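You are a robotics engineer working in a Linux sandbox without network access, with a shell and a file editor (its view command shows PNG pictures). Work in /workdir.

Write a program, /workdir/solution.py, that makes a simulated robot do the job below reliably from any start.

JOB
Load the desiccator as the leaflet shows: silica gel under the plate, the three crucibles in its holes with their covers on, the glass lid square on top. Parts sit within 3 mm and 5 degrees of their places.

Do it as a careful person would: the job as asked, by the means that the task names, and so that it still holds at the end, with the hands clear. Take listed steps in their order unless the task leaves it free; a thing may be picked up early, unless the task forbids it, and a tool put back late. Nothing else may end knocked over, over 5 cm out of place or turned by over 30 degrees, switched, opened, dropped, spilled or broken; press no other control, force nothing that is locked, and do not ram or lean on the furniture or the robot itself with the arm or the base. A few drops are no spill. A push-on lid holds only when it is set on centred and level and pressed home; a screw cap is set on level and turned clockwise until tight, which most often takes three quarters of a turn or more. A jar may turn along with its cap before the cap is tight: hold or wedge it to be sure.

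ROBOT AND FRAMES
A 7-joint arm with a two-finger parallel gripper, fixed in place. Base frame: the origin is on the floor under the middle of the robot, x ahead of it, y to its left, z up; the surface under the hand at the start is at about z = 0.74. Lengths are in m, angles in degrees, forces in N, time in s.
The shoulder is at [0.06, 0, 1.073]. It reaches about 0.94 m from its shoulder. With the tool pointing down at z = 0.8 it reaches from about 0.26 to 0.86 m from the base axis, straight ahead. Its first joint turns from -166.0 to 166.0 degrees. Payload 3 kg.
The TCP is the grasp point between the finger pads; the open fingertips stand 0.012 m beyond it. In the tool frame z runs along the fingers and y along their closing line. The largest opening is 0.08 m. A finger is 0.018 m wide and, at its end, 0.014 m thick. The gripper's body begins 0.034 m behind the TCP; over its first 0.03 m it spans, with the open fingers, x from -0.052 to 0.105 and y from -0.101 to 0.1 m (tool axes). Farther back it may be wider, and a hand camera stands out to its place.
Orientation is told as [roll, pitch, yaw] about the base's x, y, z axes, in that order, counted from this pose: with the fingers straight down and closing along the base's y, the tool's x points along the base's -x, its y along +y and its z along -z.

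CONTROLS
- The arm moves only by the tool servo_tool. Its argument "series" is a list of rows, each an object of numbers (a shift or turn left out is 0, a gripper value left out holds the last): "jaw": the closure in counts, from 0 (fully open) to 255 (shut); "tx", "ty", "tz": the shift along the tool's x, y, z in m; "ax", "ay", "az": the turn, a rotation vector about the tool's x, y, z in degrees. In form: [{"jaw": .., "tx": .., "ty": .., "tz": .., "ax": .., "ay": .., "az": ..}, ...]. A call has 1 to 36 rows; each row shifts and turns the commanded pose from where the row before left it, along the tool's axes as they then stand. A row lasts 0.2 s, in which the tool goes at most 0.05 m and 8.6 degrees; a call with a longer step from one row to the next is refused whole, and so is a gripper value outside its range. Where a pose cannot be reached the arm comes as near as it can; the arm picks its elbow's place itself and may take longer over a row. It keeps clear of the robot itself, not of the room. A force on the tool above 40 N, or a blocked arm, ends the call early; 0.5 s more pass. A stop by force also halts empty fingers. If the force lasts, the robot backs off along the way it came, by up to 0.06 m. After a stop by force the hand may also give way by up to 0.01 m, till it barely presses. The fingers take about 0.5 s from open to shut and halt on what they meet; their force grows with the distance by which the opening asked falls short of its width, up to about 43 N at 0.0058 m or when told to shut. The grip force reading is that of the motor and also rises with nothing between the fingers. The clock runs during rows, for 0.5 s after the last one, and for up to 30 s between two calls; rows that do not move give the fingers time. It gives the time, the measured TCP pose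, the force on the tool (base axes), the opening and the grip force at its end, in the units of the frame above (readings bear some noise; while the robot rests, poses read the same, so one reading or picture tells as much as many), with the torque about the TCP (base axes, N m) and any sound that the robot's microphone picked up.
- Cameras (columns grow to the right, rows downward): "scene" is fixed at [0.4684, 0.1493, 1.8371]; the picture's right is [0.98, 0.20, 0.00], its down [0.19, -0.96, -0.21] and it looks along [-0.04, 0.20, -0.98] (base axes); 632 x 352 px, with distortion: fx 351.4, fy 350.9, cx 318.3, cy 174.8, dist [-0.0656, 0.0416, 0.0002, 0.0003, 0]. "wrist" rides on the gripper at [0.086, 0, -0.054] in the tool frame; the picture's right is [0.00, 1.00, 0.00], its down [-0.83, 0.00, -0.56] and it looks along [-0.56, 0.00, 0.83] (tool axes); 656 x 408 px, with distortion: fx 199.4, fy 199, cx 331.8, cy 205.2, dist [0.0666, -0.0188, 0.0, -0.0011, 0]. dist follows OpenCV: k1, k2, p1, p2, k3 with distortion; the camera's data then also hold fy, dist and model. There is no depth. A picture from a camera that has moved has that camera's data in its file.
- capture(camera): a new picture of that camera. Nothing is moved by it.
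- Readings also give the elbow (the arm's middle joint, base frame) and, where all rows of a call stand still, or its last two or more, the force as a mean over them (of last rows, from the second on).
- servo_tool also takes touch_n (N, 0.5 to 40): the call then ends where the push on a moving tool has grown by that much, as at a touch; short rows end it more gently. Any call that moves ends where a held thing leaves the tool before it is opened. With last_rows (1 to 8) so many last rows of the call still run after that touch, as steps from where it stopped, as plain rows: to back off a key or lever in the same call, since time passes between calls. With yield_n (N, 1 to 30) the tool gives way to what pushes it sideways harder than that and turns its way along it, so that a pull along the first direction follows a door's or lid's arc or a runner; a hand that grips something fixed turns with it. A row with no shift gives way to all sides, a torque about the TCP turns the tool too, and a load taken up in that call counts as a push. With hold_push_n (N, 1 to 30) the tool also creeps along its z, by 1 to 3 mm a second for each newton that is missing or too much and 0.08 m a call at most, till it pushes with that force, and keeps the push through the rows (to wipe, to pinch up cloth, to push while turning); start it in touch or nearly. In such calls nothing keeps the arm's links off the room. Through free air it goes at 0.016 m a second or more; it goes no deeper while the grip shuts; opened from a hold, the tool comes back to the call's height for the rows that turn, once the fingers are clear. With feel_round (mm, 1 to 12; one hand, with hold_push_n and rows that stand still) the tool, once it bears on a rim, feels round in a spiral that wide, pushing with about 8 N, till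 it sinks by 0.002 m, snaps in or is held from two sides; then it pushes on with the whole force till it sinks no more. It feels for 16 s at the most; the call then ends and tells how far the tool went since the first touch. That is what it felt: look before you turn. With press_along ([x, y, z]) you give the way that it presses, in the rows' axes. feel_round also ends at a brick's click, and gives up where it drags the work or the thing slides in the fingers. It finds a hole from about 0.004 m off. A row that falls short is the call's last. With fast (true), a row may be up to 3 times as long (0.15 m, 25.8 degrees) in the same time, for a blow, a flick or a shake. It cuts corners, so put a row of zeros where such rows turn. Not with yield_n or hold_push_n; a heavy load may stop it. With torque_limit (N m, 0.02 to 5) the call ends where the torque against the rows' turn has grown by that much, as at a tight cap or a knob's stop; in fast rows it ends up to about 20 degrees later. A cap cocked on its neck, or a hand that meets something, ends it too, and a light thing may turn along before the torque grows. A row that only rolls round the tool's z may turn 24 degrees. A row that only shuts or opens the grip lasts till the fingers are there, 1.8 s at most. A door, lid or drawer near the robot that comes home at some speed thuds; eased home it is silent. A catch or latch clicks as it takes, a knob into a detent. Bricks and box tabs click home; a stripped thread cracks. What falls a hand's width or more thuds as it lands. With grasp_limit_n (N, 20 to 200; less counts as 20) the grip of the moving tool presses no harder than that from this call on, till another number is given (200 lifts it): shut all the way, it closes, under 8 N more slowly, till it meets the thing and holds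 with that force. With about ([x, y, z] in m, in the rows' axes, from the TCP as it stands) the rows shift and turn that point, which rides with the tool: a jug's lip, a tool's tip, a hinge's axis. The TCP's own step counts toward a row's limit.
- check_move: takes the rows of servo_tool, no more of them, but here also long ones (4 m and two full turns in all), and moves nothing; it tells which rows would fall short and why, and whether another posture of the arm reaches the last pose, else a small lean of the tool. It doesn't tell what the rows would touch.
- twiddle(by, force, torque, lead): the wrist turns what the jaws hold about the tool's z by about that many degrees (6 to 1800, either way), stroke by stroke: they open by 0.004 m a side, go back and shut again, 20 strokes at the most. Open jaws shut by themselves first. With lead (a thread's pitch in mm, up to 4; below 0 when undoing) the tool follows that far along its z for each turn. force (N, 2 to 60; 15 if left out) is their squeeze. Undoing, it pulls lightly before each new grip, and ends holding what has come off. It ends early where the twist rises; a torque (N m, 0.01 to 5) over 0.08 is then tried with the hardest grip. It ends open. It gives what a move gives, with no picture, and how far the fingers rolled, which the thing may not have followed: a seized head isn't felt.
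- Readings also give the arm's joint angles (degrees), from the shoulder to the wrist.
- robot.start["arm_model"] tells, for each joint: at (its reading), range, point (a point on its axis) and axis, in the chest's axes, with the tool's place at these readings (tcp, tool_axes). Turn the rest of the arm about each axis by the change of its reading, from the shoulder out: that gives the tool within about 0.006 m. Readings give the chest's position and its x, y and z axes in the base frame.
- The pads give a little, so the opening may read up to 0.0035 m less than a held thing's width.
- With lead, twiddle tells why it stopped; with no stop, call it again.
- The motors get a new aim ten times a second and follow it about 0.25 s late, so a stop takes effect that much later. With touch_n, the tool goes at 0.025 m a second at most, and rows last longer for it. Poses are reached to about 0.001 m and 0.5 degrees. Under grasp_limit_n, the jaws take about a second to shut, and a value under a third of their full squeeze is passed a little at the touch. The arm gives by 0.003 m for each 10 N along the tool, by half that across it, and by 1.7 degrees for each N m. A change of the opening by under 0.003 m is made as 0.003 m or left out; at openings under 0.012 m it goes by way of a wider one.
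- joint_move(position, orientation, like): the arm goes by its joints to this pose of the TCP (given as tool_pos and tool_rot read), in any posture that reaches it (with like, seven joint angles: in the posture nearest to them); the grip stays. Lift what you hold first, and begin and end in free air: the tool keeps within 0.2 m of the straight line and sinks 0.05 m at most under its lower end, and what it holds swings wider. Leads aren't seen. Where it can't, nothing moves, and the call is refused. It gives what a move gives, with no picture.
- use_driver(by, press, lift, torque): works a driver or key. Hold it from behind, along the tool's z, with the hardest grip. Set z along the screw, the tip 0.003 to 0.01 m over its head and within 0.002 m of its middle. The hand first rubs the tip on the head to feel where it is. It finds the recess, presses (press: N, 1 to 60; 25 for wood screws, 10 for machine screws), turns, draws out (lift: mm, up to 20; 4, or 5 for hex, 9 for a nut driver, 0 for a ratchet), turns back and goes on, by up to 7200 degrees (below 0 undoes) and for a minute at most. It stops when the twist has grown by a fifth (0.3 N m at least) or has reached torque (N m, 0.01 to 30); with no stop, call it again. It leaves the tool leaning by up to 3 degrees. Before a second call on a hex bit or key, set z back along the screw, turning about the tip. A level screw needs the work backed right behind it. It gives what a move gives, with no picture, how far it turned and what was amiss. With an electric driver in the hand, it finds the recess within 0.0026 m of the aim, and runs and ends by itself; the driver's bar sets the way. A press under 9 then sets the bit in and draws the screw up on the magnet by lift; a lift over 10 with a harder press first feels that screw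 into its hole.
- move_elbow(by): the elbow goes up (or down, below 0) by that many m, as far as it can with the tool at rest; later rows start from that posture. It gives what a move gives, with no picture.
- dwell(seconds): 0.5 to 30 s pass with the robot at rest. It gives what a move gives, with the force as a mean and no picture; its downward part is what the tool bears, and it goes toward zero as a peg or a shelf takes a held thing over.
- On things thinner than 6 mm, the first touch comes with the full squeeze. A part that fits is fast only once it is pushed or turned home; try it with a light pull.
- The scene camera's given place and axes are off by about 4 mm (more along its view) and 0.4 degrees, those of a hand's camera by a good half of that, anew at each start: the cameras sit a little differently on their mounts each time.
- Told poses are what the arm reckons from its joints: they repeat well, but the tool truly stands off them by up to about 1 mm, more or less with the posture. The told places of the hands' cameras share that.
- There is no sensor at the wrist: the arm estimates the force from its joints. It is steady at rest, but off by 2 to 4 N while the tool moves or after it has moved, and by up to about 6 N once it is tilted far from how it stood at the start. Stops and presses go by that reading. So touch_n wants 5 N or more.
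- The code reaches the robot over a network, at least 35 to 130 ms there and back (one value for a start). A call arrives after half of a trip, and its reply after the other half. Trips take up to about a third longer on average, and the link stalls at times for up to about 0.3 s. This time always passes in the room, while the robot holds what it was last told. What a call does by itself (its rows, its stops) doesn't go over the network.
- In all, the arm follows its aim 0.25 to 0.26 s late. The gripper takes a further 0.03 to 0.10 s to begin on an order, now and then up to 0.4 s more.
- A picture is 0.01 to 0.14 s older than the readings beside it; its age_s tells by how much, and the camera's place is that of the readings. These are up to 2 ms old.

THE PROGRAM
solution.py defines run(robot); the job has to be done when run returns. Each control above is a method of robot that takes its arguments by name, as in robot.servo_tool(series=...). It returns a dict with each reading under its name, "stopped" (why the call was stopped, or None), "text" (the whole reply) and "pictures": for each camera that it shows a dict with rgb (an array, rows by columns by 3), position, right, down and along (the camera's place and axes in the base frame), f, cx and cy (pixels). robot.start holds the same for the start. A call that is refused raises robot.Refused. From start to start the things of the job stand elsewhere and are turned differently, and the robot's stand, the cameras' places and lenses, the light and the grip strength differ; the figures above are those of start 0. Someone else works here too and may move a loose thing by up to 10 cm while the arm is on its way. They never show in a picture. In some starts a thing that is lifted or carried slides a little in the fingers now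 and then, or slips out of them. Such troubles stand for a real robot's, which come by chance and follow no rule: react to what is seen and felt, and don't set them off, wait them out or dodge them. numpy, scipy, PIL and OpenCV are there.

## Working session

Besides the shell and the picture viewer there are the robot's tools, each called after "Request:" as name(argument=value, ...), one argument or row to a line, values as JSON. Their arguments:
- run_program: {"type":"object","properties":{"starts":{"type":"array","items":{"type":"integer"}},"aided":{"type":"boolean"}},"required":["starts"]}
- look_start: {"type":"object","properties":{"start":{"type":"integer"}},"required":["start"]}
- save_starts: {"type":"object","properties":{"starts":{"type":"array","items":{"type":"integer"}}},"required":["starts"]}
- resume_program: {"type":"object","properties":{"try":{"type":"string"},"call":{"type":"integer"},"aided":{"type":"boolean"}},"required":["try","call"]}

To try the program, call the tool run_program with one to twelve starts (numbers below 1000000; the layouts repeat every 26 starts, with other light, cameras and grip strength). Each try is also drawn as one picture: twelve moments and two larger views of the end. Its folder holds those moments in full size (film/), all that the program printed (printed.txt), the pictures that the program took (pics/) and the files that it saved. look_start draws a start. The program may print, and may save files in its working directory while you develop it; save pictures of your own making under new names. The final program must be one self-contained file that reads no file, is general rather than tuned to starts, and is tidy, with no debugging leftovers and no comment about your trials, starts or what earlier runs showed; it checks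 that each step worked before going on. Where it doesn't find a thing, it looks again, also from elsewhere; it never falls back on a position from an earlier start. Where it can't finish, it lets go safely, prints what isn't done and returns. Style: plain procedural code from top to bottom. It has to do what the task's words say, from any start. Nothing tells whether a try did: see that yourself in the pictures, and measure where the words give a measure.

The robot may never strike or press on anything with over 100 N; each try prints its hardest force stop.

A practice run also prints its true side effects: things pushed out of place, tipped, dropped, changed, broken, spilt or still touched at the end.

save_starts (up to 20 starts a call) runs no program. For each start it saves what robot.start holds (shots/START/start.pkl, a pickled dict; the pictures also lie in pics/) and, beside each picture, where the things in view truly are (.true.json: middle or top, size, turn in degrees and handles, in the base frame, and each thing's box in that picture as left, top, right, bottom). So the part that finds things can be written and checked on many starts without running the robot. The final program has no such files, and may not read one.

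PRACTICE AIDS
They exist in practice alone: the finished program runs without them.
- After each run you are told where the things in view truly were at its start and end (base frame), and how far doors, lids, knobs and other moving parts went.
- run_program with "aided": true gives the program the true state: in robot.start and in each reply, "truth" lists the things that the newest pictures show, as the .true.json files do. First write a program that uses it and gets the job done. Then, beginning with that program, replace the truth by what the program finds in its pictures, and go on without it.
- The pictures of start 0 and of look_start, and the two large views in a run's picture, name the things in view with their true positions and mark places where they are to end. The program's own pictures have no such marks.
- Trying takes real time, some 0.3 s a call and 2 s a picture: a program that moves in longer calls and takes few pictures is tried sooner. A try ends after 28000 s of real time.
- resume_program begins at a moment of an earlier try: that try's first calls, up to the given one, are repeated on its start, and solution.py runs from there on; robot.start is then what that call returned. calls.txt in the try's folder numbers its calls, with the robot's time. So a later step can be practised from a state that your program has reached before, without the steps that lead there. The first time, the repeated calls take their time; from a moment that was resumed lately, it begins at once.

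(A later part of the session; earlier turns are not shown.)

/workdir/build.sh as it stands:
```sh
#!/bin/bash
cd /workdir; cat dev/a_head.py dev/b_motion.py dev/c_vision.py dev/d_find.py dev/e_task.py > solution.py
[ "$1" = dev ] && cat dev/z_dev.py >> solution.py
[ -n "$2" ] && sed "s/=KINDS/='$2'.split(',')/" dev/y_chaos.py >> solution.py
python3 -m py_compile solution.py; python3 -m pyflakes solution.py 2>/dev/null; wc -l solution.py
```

```bash
cd /workdir; sed -n 421,820p dev/e_task.py; cat dev/t_me.py
```

```text
    """Right a crucible that leans in its hole, without lifting it."""
    pivot = to_base(crucible, CRUCIBLE_PIVOT * UP)
    if grasp(crucible, swivel, lean, blocked):
        upright = new_part("crucible", pivot - CRUCIBLE_PIVOT * UP)
        point, axes = hand_pose_for(upright, swivel, lean)
        move(point + 0.0005 * UP, axes, step=0.001)
        move(point - 0.004 * UP, axes, step=0.003, touch=6.0)
        press_home(point)
        holding()
    state["held"] = None
    set_jaws(GRIPS["crucible"]["release"])


def right_fallen(part):
    """One go at standing a fallen crucible up, or at bringing it where that can be done.
    Returns False if there is no way to."""
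    print("A crucible lies on its side.")
    survey(0.0)
    plan = plan_righting(part)
    if plan is None:
        return False
    opening, (point, axes), (goal, goal_axes) = plan
    travel(point + 0.05 * UP, axes, clear_height(), opening)
    found = sight([look()], part, others_than(part), 0.006)
    shift = np.zeros(3)
    if found is not None and angle_between(found, part) < 15.0:
        shift = (middle_of(found) - middle_of(part)) * FLAT
        part["foot"] = part["foot"] + shift
    move(point + shift, axes, step=0.005, touch=7.0)
    if state["point"][2] < point[2] + 0.005:
        note_hold(part)
        set_jaws(0.0, GRIPS["crucible"]["force"])
        state.update(held=part, hold_widths=(0.018, 0.054))
    lifted = within_reach(state["point"] + 0.01 * UP - 0.03 * axes[:, 2], axes)
    if holding() and move(lifted, step=0.015) and holding():
        if travel(goal + 0.02 * UP, goal_axes, CARRY_HEIGHT + 0.045) and holding():
            move(goal - 0.003 * UP, step=0.003, touch=6.0)
    if holding():
        move(state["point"] * FLAT + (goal[2] - 0.003) * UP, step=0.003, touch=6.0)
    open_and_rise(opening)
    return True


def hand_pose_for(place, swivel, lean):
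    """The pose of the TCP at which the held part stands upright at a place."""
    offset, part_axes = state["hold"]
    axes = tool_axes(place["foot"], swivel, lean)
    axes = turn_onto(axes @ part_axes[:, 2], UP) @ axes
    return place["foot"] - axes @ offset, axes


def track_support(view, support):
    """Bring the pose of what a part is to rest on up to date. Returns False if the bowl is not seen."""
    if not track_bowl(view):
        return False
    if support is not state["bowl"]:
        found, score = locate([view], support, others_than(support), 0.004, 0.0003, 0.1)
        if score > SURE[support["kind"]] and distance(found, support) < 0.005:
            set_pose(support, found)
    return True


def press_home(aim):
    """Press the held part lightly into its seat; under that load the arm gives a little outwards."""
    move(aim * FLAT - 0.0007 * direction(bearing(aim)) + (state["point"][2] - 0.003) * UP, step=0.002)


def tip_in(place, point, axes):
    """Bring a crucible into its hole with its foot swung outwards and then right it, so that the foot
    comes down beside the can and not on it. Returns False if it does not go in."""
    outward = (place["foot"] - state["plate"]["foot"]) * FLAT
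    pivot = to_base(place, CRUCIBLE_PIVOT * UP)
    for angle in (8.0, 6.0, 3.0):
        swing = turn(np.cross(outward / np.linalg.norm(outward), UP) * np.radians(angle))
        tipped = pivot + swing @ (point - pivot) + 0.001 * UP
        if reachable(tipped + 0.01 * UP, swing @ axes):
            break
    for goal, goal_axes in ((point + 0.009 * UP, axes), (tipped, swing @ axes)):
        move(goal, goal_axes, step=0.003, touch=6.0)
        if state["point"][2] > goal[2] + 0.004:
            return False
    move(point + 0.0005 * UP, axes, step=0.001)
    return True


def lower(part, target, swivel, lean):
    """Lower the held part to its target. Returns False if something is not as expected on the way."""
    place = release_place(part, target, lean)
    point, axes = hand_pose_for(place, swivel, lean)
    near = max(point[2] + 0.02, TABLE + 0.10)
    if part["kind"] == "plate":
        near = max(near, point[2] - place["foot"][2] + TABLE + BOWL_RIM + 0.006)
    if not move([*point[:2], near], axes, step=0.005, touch=8.0):
        return False
    view = look()
    if not holding():
        return False
    if target[0] is not None:
        found, score = locate([view], state["bowl"], others_than(state["bowl"]), 0.006, 0.0002, 0.1)
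        if score < 0.25 or distance(found, state["bowl"]) > 0.003:
            return False
    watch_hold(view)
    point, axes = hand_pose_for(place, swivel, lean)
    if place["foot"][2] > place_of(part, target)["foot"][2] + 0.005:
        point[2] = place["foot"][2] + GRIPS[part["kind"]]["height"]
        return move(point, axes, step=0.003, touch=6.0)
    if part["kind"] == "crucible" and target[0] is not None and not tip_in(place, point, axes):
        return False
    move(point - 0.003 * UP, axes, step=0.003, touch=6.0)
    if state["point"][2] > point[2] + (0.005 if target[0] is not None else 0.007):
        return False
    if part["kind"] in PORCELAIN and target[0] is not None:
        press_home(point)
    return True


def put_down(part, target, lean):
    """Carry the held part to a target and let it go there. Returns False if it was lost or is still held."""
    blocked = []
    for _ in range(5):
        choice = release_swivel(part, target, lean, blocked)
        if choice is None:
            return False
        aimed = place_of(part, target)
        over = new_part(part["kind"], aimed["foot"] * FLAT + CARRY_HEIGHT * UP)
        point, axes = hand_pose_for(over, choice[1], lean)
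        travel(point, axes, point[2])
        view = look()
        if not holding():
            return False
        watch_hold(view)
        if target[0] is not None and not track_support(view, target[0]):
            return False
        if distance(place_of(part, target), aimed) < 0.005 and lower(part, target, choice[1], lean) and holding():
            state["held"] = None
            set_jaws(GRIPS[part["kind"]]["release"])
            part["foot"][2] = min(part["foot"][2], max(aimed["foot"][2], TABLE + TRAY_FLOOR / 2))
            return True
        if not holding():
            return False
        if distance(place_of(part, target), aimed) < 0.005:
            blocked.append(choice[1])
    return False


def open_and_rise(opening):
    """Let go of what is in the hand, where it is, and lift the hand clear."""
    holding()
    state["held"] = None
    set_jaws(max(state["width"], opening))
    rise(clear_height(), step=0.015)


def set_down_here(opening):
    """Lower the held part, if any, until it rests on something, and let it go."""
    if holding():
        drop = -extent(state["held"], -UP) - TABLE + 0.003
        move(state["point"] - drop * UP, step=0.004, touch=6.0)
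    open_and_rise(opening)


def let_go(part, source, lean):
    """Set a part that is still in the hand back on the table, and lift the open hand clear."""
    for spot in [source] + free_spots(part)[:3] if holding() else ():
        if holding() and put_down(part, spot, lean):
            break
    set_down_here(GRIPS[part["kind"]]["release"])


def is_seated(part, target, strict=False):
    """Look whether a part sits at its target; in doubt, from a second side too. A crucible that is
    upright and at the right depth is centred by its hole, wherever the plate has shifted within its play."""
    most_gap, most_tilt = (0.0022, 2.5) if strict else (0.0027, 4.0)
    weights = [0.35, 0.35, 1.0] if part["kind"] == "crucible" else 1.0
    rise(clear_height(), step=0.015)
    views = []
    for side in (0.0, 80.0):
        swivel = swivel_of(state["point"], state["axes"])
        at_hand = not side and np.linalg.norm((state["point"] - part["foot"])[:2]) < 0.02
        views.append(look() if at_hand else look_down_on(part, side if swivel < 40.0 else 0.0))
        if part["kind"] != "lid":
            track_bowl(views[-1])
        place = place_of(part, target)
        found = sight(views, place, others_than(part), 0.008, 0.0007 if len(views) == 1 else 0.002)
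        if found is not None:
            set_pose(part, found)
            gap = np.linalg.norm((middle_of(found) - middle_of(place)) * weights)
            if gap < (most_gap if side else 0.0018) and tilt_of(found) < (most_tilt if side else 2.5):
                set_pose(part, locate(views, levelled(dict(found, foot=found["foot"] * FLAT + place["foot"] * UP)),
                                      others_than(part), 0.002, 0.0001, 0.1)[0])
                print(f"The {part['kind']} sits within {1000 * distance(part, place):.1f} mm of its place.")
                return True
    print(f"The {part['kind']} does not sit right.")
    return False


def slide_can(can, target):
    """Slide the can towards its place on the bowl's floor, where the fingers cannot get round it: the
    open hand is rolled so that one fingertip presses on the can's top. Returns False if there is no room."""
    offset = (place_of(can, target)["foot"] - can["foot"]) * FLAT
    way = offset / np.linalg.norm(offset)
    stroke = way * min(np.linalg.norm(offset) + 0.0003, 0.015)
    top = to_base(can, SOLIDS["can"][0][2] * UP)
    hand, others = hand_points(FULL_OPENING), others_than(can)
    choices = []
    for side in (-1, 1):
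        swivel = swivel_of(top, np.column_stack([way, side * way, UP]))
        for roll in (12.0, 15.0, 18.0, 21.0) if SWIVEL_RANGE[0] <= swivel <= SWIVEL_RANGE[1] else ():
            axes = turn(np.cross(UP, way) * np.radians(roll)) @ tool_axes(top, swivel)
            for behind in np.arange(0.004, 0.0161, 0.002):
                point = top - behind * way - axes @ [0.0, side * (FULL_OPENING / 2 + 0.014), 0.012]
                gap = min(room_at(point + shift, axes, hand, others) for shift in (0 * way, stroke, 0.06 * UP))
                if gap > 0.002:
                    choices.append((min(gap, 0.006) - 2e-6 * abs(swivel) + 0.01 * behind, point, axes))
    if not choices:
        return False
    _, point, axes = max(choices, key=lambda choice: choice[0])
    travel(point + 0.06 * UP, axes, clear_height() + 0.02, FULL_OPENING)
    found, score = locate([look()], state["bowl"], others_than(state["bowl"]), 0.006, 0.0002, 0.1)
    if score > 0.25 and distance(found, state["bowl"]) < 0.003:
        move(point + 0.008 * UP, axes, step=0.005, touch=8.0)
        if state["point"][2] < point[2] + 0.010:
            move(point - 0.006 * UP, axes, step=0.002, touch=8.0)
        if state["point"][2] < point[2] + 0.003:
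            move(state["point"] - 0.001 * UP, step=0.001)
            move(state["point"] + stroke - 0.0005 * UP, step=0.003)
            can["foot"] = can["foot"] + stroke
    rise(clear_height() + 0.02, step=0.015)
    return True


def draw_nearer(can):
    """Draw the can in with the tips of the shut fingers, where it stands too far out to be gripped.
    Returns False if they do not reach it either."""
    outward = direction(bearing(can["foot"]))
    top = to_base(can, SOLIDS["can"][0][2] * UP)
    axes = tool_axes(top, 180.0, -48.0)
    tip = axes @ [-0.009, 0.0, 0.012]
    point = within_reach(top - 0.010 * outward - 0.002 * UP - tip, axes)
    hand, stroke = hand_points(0.0), -0.045 * outward
    room = min(room_at(point + shift, axes, hand, others_than(can)) for shift in (0 * stroke, stroke))
    if (top - point - tip) @ outward > footprint(can) - 0.001 or room < 0.002:
        return False
    travel(point + 0.03 * UP, axes, clear_height(), 0.0)
    found = sight([look()], can, others_than(can), 0.006)
    if found is not None and distance(found, can) < 0.006:
        move(point - 0.003 * UP, axes, step=0.002, touch=6.0)
        move(state["point"] - 0.0015 * UP, step=0.001)
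        move(state["point"] + stroke - 0.001 * UP, step=0.004)
        can["foot"] = can["foot"] + stroke
    rise(clear_height(), step=0.015)
    return True


def retrieve(part, target):
    """Find a part after it was missed, slipped or did not seat. Returns False if it is nowhere to be seen."""
    bowl = state["bowl"]
    if distance(part, bowl) < footprint(bowl) + 0.02:
        view = look_down_on(bowl)
        if not track_bowl(view):
            if not find_bowl_again():
                return False
            view = look_down_on(bowl)
        found = sight([view], place_of(part, target) if part["kind"] == "can" else part, others_than(part), 0.03)
        if found is not None and distance(found, bowl) < footprint(bowl) and not has_fallen(found):
            set_pose(part, found)
            return True
    return find_again(part)


def carry(part, target, blocked):
    """One go at taking a part to its target, or part of the way. Returns False if there is no way to."""
    for most_turn in (3.0, 5.0, 10.0):
        stop, plan = target, plan_grip(part, target, blocked)
        if plan is None:
            stop, plan = plan_stopover(part, target, blocked)
        if plan is None:
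            return part["kind"] == "can" and draw_nearer(part)
        found = come_over(part, *plan)
        if found is None:
            print(f"The {part['kind']} is not where it was.")
            return True
        as_planned = distance(found, part) < 0.006 and angle_between(found, part) < most_turn
        set_pose(part, found)
        if as_planned:
            break
    source = (None, part["foot"].copy())
    offset = part["foot"] - place_of(part, target)["foot"]
    if as_planned and part["kind"] == "crucible" and np.linalg.norm(offset) < 0.008:
        set_upright(part, *plan, blocked)
    elif as_planned and not (pick_up(part, *plan, blocked) and put_down(part, stop, plan[1])):
        still_held = holding()
        let_go(part, source, plan[1])
        return not still_held or find_bowl_again()
    return True


def take_off(cover, crucible, blocked):
    """Take a cover that sits askew back to the table, and see to the crucible, which may lean.
    Returns False if there is no way to."""
    spot = next((spot for spot in free_spots(cover)[:5] if plan_grip(cover, spot, blocked)), None)
    if spot is None or not carry(cover, spot, blocked):
        return False
    return rests_on(cover, crucible) or keep_seated(crucible, strict=True)


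def keep_seated(part, strict=False):
    """Look whether a part still sits where it was put, and put it right if not. Returns whether it sits there."""
    target = part["target"]
    return is_seated(part, target, strict) or (retrieve(part, target) and load(part, target))


def load(part, target):
    """Bring a part to its target, again if need be, at first aiming well within the tolerance.
    Returns whether it sits there."""
    part["target"] = target
    blocked, misses = [], 0
    for _ in range(16):
        if part["kind"] == "can" and distance(part, state["bowl"]) < BOWL_INSIDE:
            going = slide_can(part, target)
        elif has_fallen(part):
            going = right_fallen(part)
        elif rests_on(part, target[0]):
            going = take_off(part, target[0], blocked)
        else:
            going = carry(part, target, blocked)
        if distance(part, place_of(part, target)) < 0.007 and not has_fallen(part):
            if is_seated(part, target, strict=going and misses < 3):
                return True
            misses += 1
        if not going or not retrieve(part, target):
            return False
        if distance(part, place_of(part, target)) < 0.0018 and is_seated(part, target, strict=True):
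            return True
    return False


# ---------------------------------------------------------------- the job

def load_any(kind, target):
    """Bring one of the loose parts of a kind to a target: first those that the arm has to stretch for, as
    they need most room in the bowl, then the nearest. Returns the part, or None."""
    def rank(part):
        return reachable(*grip_pose(levelled(part), 0.0, 0.0)), distance(part, state["bowl"])

    for part in 2 * sorted(loose_parts(kind), key=rank):
        if load(part, target):
            return part
        if distance(part, state["bowl"]) < BOWL_INSIDE:
            break
    return None


def load_set(kind, targets):
    """Bring a part of a kind to each target, then check that the later ones have not upset the earlier.
    Returns the parts, or None."""
    parts = []
    for target in targets:
        parts.append(load_any(kind, target))
        if parts[-1] is None:
            return None
    return parts if all(keep_seated(part) for part in parts[:-1]) else None


def load_all():
    """Load the parts in the leaflet's order. Returns what is amiss, or None."""
    bowl, plate = state["bowl"], state["plate"]
    if not load(state["can"], (bowl, BOWL_FLOOR * UP)):
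        return "the silica gel is not in its place"
    if not load(plate, (bowl, BOWL_LEDGE * UP)):
        return "the plate is not on its ledge"
    holes = sorted(hole_places(), key=lambda hole: -np.linalg.norm(to_base(plate, hole) - state["shoulder"]))
    crucibles = load_set("crucible", [(plate, hole - CRUCIBLE_SINK * UP) for hole in holes])
    if crucibles is None:
        return "a crucible is not in its hole"
    mouth = (SOLIDS["crucible"][0][2] - COVER_SINK) * UP
    if load_set("cover", [(crucible, mouth) for crucible in crucibles]) is None:
        return "a cover is not on its crucible"
    if not load(state["lid"], (bowl, BOWL_RIM * UP)):
        return "the lid is not on the bowl"
    return None


def run(robot):
    shoulder = np.add(robot.start["chest position"], robot.start["arm_model"]["point"][1])
    state.update(robot=robot, shoulder=shoulder, mount_error=np.zeros(6), mounts=[], parts=[], held=None)
    take_reading(robot.start)
    try:
        amiss = take_stock() or load_all()
    except robot.Refused as refusal:
        amiss = f"a move was refused ({refusal})"
        set_down_here(state["width"] + 0.012)
    rise(clear_height())
    park = state["shoulder"] * FLAT + 0.5 * direction(bearing(state["point"])) + 1.05 * UP
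    move(park, tool_axes(park))
    print("The desiccator is loaded." if amiss is None else f"Not done: {amiss}; the steps after that are left.")
exec(open('/workdir/dev/lib.py').read()); exec(open('/workdir/dev/e_task.py').read())
rng=np.random.default_rng(int(sys.argv[1])); K=float(sys.argv[2])
runs=sorted(glob.glob('runs/035*')+glob.glob('runs/038*')+glob.glob('runs/022*'))[int(sys.argv[1])%2::2]
for run in runs:
    D=load0=pickle.load(open(run+'/views.pkl','rb')); cal=D[-1]['cal']
    L=open(run+'/log.txt').read()
    if L.split('> calibrate')[0].count('pic ')!=5: continue
    D=D[:11]; M=[]
    for o in D:
        p=o['pic']; p['rgb']=cv2.imdecode(p['rgb'],1); take_reading(o['r']); o['point'],o['axes']=state['point'],state['axes']
    T={p['kind']:p for o in D for p in tparts(o)}
    for sign in (-1,1):
        e=rng.normal(size=6)*[.0012,.0012,0,.003,.003,.003]*K*0.6; e[2]=sign*K*0.0025
        def mk(o):
            p=dict(o['pic']); A=np.array([p['right'],p['down'],p['along']]).T; pos=p['position']+A@cal[:3]; A=A@turn(cal[3:])@turn(-e[3:])
            p.update(position=pos-A@e[:3],right=A[:,0],down=A[:,1],along=A[:,2]); return make_view(p,o['point'],o['axes'],o['r']['grip_width'])
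        state['mount_error']=np.zeros(6); V=[mk(o) for o in D]; out=[]; P=[]
        mid=(T['bowl']['foot'])
        for kind,n in (('plate',3),('bowl',4)):
            c=search(V[:3],kind,mid,0.6,P); k=[i for i,x in enumerate(c) if distance(x,T[kind])<0.03]
            sc=max(shifted_matches(V[:3],c[k[0]],np.zeros((1,3)),with_holes=False)) if k else 0
            f=next(spot_in(V[n],kind,T[kind]['foot'],P),None)
            out.append('%s %s %.2f %s'%(kind,k[:1],sc,'NONE' if f is None else '%.2f'%match(V[n],f)))
            if f is not None: P.append(f); state[kind]=f
        if len(P)==2:
            it=iter(V[5:11]); look_from=lambda *a: next(it)
            ok=calibrate(); out.append('cal %s %.1f'%(ok,1000*np.abs(state['mount_error']-e)[:3].max()))
        print(run[5:],(e[:3]*1000).round(0),*out,flush=True)
```

```bash
cd /workdir; ./build.sh; awk 'length>120{print FILENAME": "FNR": "length}' solution.py; cat dev/lib.py | head -50; (time python3 dev/t_me.py 0 4) 2>&1 | tail -30 & (python3 dev/t_me.py 1 4 > /tmp/me1.txt 2>&1); wait; cat /tmp/me1.txt
```

```text
1651 solution.py
import pickle,glob,sys,time,os
for f in ('a_head','b_motion','c_vision','d_find'):
    if os.path.exists(f'/workdir/dev/{f}.py'): exec(open(f'/workdir/dev/{f}.py').read())
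state['shoulder']=np.array([0.06,0,1.073]); state['mount_error']=np.zeros(6)
def tk(x): return x['name'].split()[-1]
def tpart(x):
    return dict(new_part(tk(x),np.array(x['centre'])-UP*x['size'][2]/2,turn(UP*np.radians(x['yaw']+90))),tilt=x['tilt'])
def tparts(o): return [tpart(x) for x in o['truth'] if tk(x) in PROFILES]
def load(run):
    D=pickle.load(open(run+'/views.pkl','rb')); D=[o for o in D if 'r' in o and o['pic']['rgb'].shape[1]==656]
    M=[]
    for o in D:
        take_reading(o['r']); p=o['pic']; A=np.array([p['right'],p['down'],p['along']]).T
        M.append((A.T@(state['point']-p['position']),A.T@state['axes'])); o['A']=A
    m0=np.median([m[0] for m in M],0); m1=np.median([m[1] for m in M],0)
    for o in D: o['point']=o['pic']['position']+o['A']@m0; o['axes']=Rotation.from_matrix(o['A']@m1).as_matrix()
    return D
def vw(o): return make_view(o['pic'],o['point'],o['axes'],o['r']['grip_width'])
def draw(o,v,parts,others=(),s=3,box=None):
    im=cv2.resize(o['pic']['rgb'][...,::-1],None,fx=s,fy=s,interpolation=cv2.INTER_CUBIC).copy()
    fr=cv2.resize(v['free'],None,fx=s,fy=s,interpolation=0); im[cv2.morphologyEx(fr,cv2.MORPH_GRADIENT,np.ones((2,2)))>0]=(255,0,0)
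    for p in parts:
        _,px,n,sg=outline(v,p,others)
        for q,g in zip(px,sg): cv2.circle(im,tuple(np.round((q+0.5)*s-0.5).astype(int).tolist()),1,{-1:(0,0,255),0:(0,200,255),1:(0,255,0)}[int(g)],-1)
    if box:
        c=project(v,to_base(parts[0],UP*SOLIDS[parts[0]['kind']][-1][2]/2))*s; h=box//2
        im=np.pad(im,((h,h),(h,h),(0,0))); c=np.clip(c,0,[656*s-1,408*s-1]).astype(int); im=im[c[1]:c[1]+box,c[0]:c[0]+box].copy()
    return im
def sheet(ims,n,f='view/a.png'):
    ims=list(ims)
    while len(ims)%n: ims.append(ims[0]*0)
    cv2.imwrite(f,np.vstack([np.hstack(ims[k:k+n]) for k in range(0,len(ims),n)]))
_load0=load
def load(run):
    D=pickle.load(open(run+'/views.pkl','rb'))
    if 'cal' not in D[-1]: return _load0(run)
    M=[]
    for o in D:
        p=o['pic']; p['rgb']=cv2.imdecode(p['rgb'],1); take_reading(o['r']); A=np.array([p['right'],p['down'],p['along']]).T
        M.append((A.T@(state['point']-p['position']),A.T@state['axes'])); o['A']=A
    m0=np.median([m[0] for m in M],0); m1=np.median([m[1] for m in M],0)
    for o in D: o['point']=o['pic']['position']+o['A']@m0; o['axes']=Rotation.from_matrix(o['A']@m1).as_matrix()
    return D
def parts_of(k): return [p for p in state["parts"] if p["kind"]==k]
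022_start1 [  0.  -0. -10.] plate [0] 0.54 0.99 bowl [0] 0.40 0.86 cal True 0.3
022_start1 [ 4.  3. 10.] plate [0] 0.54 0.99 bowl [0] 0.46 0.86 cal True 0.2
022_start13 [ -7.  -1. -10.] plate [0] 0.58 0.99 bowl [0] 0.37 0.73 cal True 0.4
022_start13 [ 1.  3. 10.] plate [0] 0.50 0.99 bowl [0] 0.36 0.72 cal True 0.6
022_start4 [  3.   0. -10.] plate [0] 0.59 0.99 bowl [0] 0.30 0.97 cal True 0.2
022_start4 [-3. -1. 10.] plate [0] 0.35 0.99 bowl [0] 0.38 0.97 cal True 0.2
022_start6 [ -2.  -0. -10.] plate [0] 0.63 0.98 bowl [0] 0.43 0.96 cal True 0.2
022_start6 [ 4.  2. 10.] plate [0] 0.58 0.98 bowl [0] 0.46 0.96 cal True 0.1
035_start0 [  5.   4. -10.] plate [0] 0.45 0.99 bowl [0] 0.32 0.98 cal True 0.3
035_start0 [-4.  1. 10.] plate [0] 0.58 0.99 bowl [0] 0.37 0.98 cal True 0.1
035_start11 [ -1.  -3. -10.] plate [0] 0.52 0.99 bowl [0] 0.40 0.95 cal True 0.2
035_start11 [ 5.  4. 10.] plate [0] 0.53 0.99 bowl [0] 0.43 0.95 cal True 0.2
035_start15 [  3.  -2. -10.] plate [0] 0.60 0.99 bowl [0] 0.33 0.98 cal True 0.2
035_start15 [ 0.  6. 10.] plate [0] 0.56 0.99 bowl [0] 0.41 0.98 cal True 0.1
035_start19 [ -4.   2. -10.] plate [0] 0.54 0.98 bowl [0] 0.36 0.91 cal True 0.2
035_start19 [-1.  5. 10.] plate [0] 0.51 0.98 bowl [0] 0.43 0.91 cal True 0.2
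035_start21 [  0.  -2. -10.] plate [0] 0.52 0.99 bowl [0] 0.40 0.95 cal True 0.2
035_start21 [-0. -3. 10.] plate [0] 0.53 0.99 bowl [0] 0.52 0.95 cal True 0.2
035_start3 [ -6.   1. -10.] plate [0] 0.54 0.99 bowl [0] 0.37 0.91 cal True 0.2
035_start3 [ 2. -2. 10.] plate [0] 0.53 0.99 bowl [0] 0.41 0.91 cal True 0.3
038_start105 [  2.   2. -10.] plate [0] 0.46 0.99 bowl [0] 0.35 0.97 cal True 0.3
038_start105 [-4.  1. 10.] plate [0] 0.58 0.99 bowl [0] 0.43 0.97 cal True 0.2
038_start108 [  1.   4. -10.] plate [0] 0.45 0.99 bowl [0] 0.32 0.89 cal True 0.2
038_start108 [-7.  4. 10.] plate [0] 0.42 0.99 bowl [0] 0.38 0.90 cal True 0.2

real	2m12.037s
user	2m11.938s
sys	0m0.392s
022_start12 [  1.   2. -10.] plate [0] 0.52 0.99 bowl [0] 0.34 0.97 cal True 0.3
022_start12 [-2.  2. 10.] plate [0] 0.51 0.99 bowl [0] 0.35 0.97 cal True 0.2
022_start2 [ -2.  -0. -10.] plate [0] 0.53 0.98 bowl [0] 0.41 0.98 cal True 0.1
022_start2 [-2. -1. 10.] plate [0] 0.57 0.98 bowl [0] 0.50 0.98 cal True 0.2
022_start5 [ -8.  -5. -10.] plate [0] 0.49 0.99 bowl [0] 0.40 0.90 cal True 0.2
022_start5 [ 6. -3. 10.] plate [0] 0.48 0.99 bowl [1] 0.38 0.89 cal True 0.3
022_start9 [ -1.  -5. -10.] plate [0] 0.54 0.99 bowl [] 0.00 0.97 cal False 10.0
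022_start9 [-0. -3. 10.] plate [0] 0.40 0.99 bowl [] 0.00 0.97 cal False 10.0
035_start10 [  2.   3. -10.] plate [0] 0.51 0.99 bowl [0] 0.38 0.94 cal True 0.3
035_start10 [ 3. -3. 10.] plate [0] 0.40 0.99 bowl [0] 0.36 0.95 cal True 0.1
035_start14 [  0.   1. -10.] plate [0] 0.44 0.98 bowl [0] 0.34 0.96 cal True 0.2
035_start14 [ 1.  2. 10.] plate [0] 0.55 0.98 bowl [0] 0.44 0.96 cal True 0.2
035_start18 [ -2.   2. -10.] plate [0] 0.66 0.98 bowl [0] 0.31 0.98 cal True 0.2
035_start18 [-0. -1. 10.] plate [0] 0.54 0.98 bowl [0] 0.45 0.97 cal True 0.2
035_start2 [  3.   2. -10.] plate [0] 0.54 0.98 bowl [0] 0.41 0.98 cal True 0.2
035_start2 [ 3.  1. 10.] plate [0] 0.61 0.98 bowl [0] 0.49 0.98 cal True 0.2
035_start23 [ -0.   0. -10.] plate [0] 0.67 0.99 bowl [0] 0.31 0.93 cal True 0.2
035_start23 [-0.  2. 10.] plate [0] 0.46 0.99 bowl [0] 0.42 0.93 cal True 0.2
035_start7 [  5.  -0. -10.] plate [0] 0.56 0.99 bowl [0] 0.27 0.91 cal True 0.2
035_start7 [ 0.  0. 10.] plate [0] 0.49 0.99 bowl [0] 0.37 0.91 cal True 0.2
038_start107 [  4.  -4. -10.] plate [0] 0.55 0.99 bowl [0] 0.47 0.90 cal False 10.0
038_start107 [-4.  2. 10.] plate [0] 0.60 0.99 bowl [0] 0.44 0.92 cal True 0.1
038_start115 [ -1.   1. -10.] plate [0] 0.55 0.99 bowl [0] 0.36 0.97 cal True 0.3
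038_start115 [ 0. -3. 10.] plate [0] 0.54 0.99 bowl [0] 0.42 0.97 cal True 0.2
```

Request:
run_program(
  starts=[117],
)

```text
start 117: the program ran to its end; ended at 330 s after 221 calls; force stops 0; side effects: none; picture: runs/041_start117/film.png
truly, at the start (base frame, m): desiccator bowl middle [0.583, 0.411, 0.783], turned -83.0 degrees; silica gel can middle [0.844, 0.096, 0.759], turned -45.0 degrees; porcelain plate middle [0.285, 0.499, 0.77], turned -30.0 degrees; crucible middle [0.725, 0.274, 0.764], turned -45.0 degrees; crucible cover middle [0.665, 0.216, 0.755], turned -45.0 degrees; crucible middle [0.776, 0.223, 0.764], turned -45.0 degrees; crucible cover middle [0.717, 0.164, 0.755], turned -45.0 degrees; crucible middle [0.827, 0.173, 0.764], turned -45.0 degrees; crucible cover middle [0.769, 0.112, 0.755], turned -45.0 degrees; desiccator lid middle [0.435, 0.623, 0.783], turned -50.0 degrees; crucible tray middle [0.771, 0.17, 0.745], turned -45.0 degrees
truly, at the end (base frame, m): desiccator bowl middle [0.583, 0.411, 0.783], turned -83.0 degrees; porcelain plate middle [0.583, 0.411, 0.812], turned -58.0 degrees; crucible cover middle [0.616, 0.432, 0.819], turned -27.0 degrees; crucible middle [0.549, 0.429, 0.794], turned -82.0 degrees; crucible cover middle [0.549, 0.43, 0.819], turned -25.0 degrees; crucible middle [0.585, 0.372, 0.794], turned 38.0 degrees; crucible cover middle [0.585, 0.372, 0.819], turned -19.0 degrees; desiccator lid middle [0.583, 0.412, 0.865], turned -71.0 degrees; desiccator tray middle [0.367, 0.567, 0.745], turned -50.0 degrees
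The can sits within 1.1 mm of its place.
The plate sits within 0.2 mm of its place.
The crucible sits within 0.9 mm of its place.
The crucible sits within 1.3 mm of its place.
The crucible sits within 1.3 mm of its place.
The crucible sits within 0.2 mm of its place.
The crucible sits within 0.8 mm of its place.
The cover sits within 0.3 mm of its place.
The cover sits within 0.3 mm of its place.
The cover sits within 0.7 mm of its place.
The cover sits within 0.2 mm of its place.
The cover sits within 0.5 mm of its place.
The lid sits within 1.2 mm of its place.
The desiccator is loaded.
```

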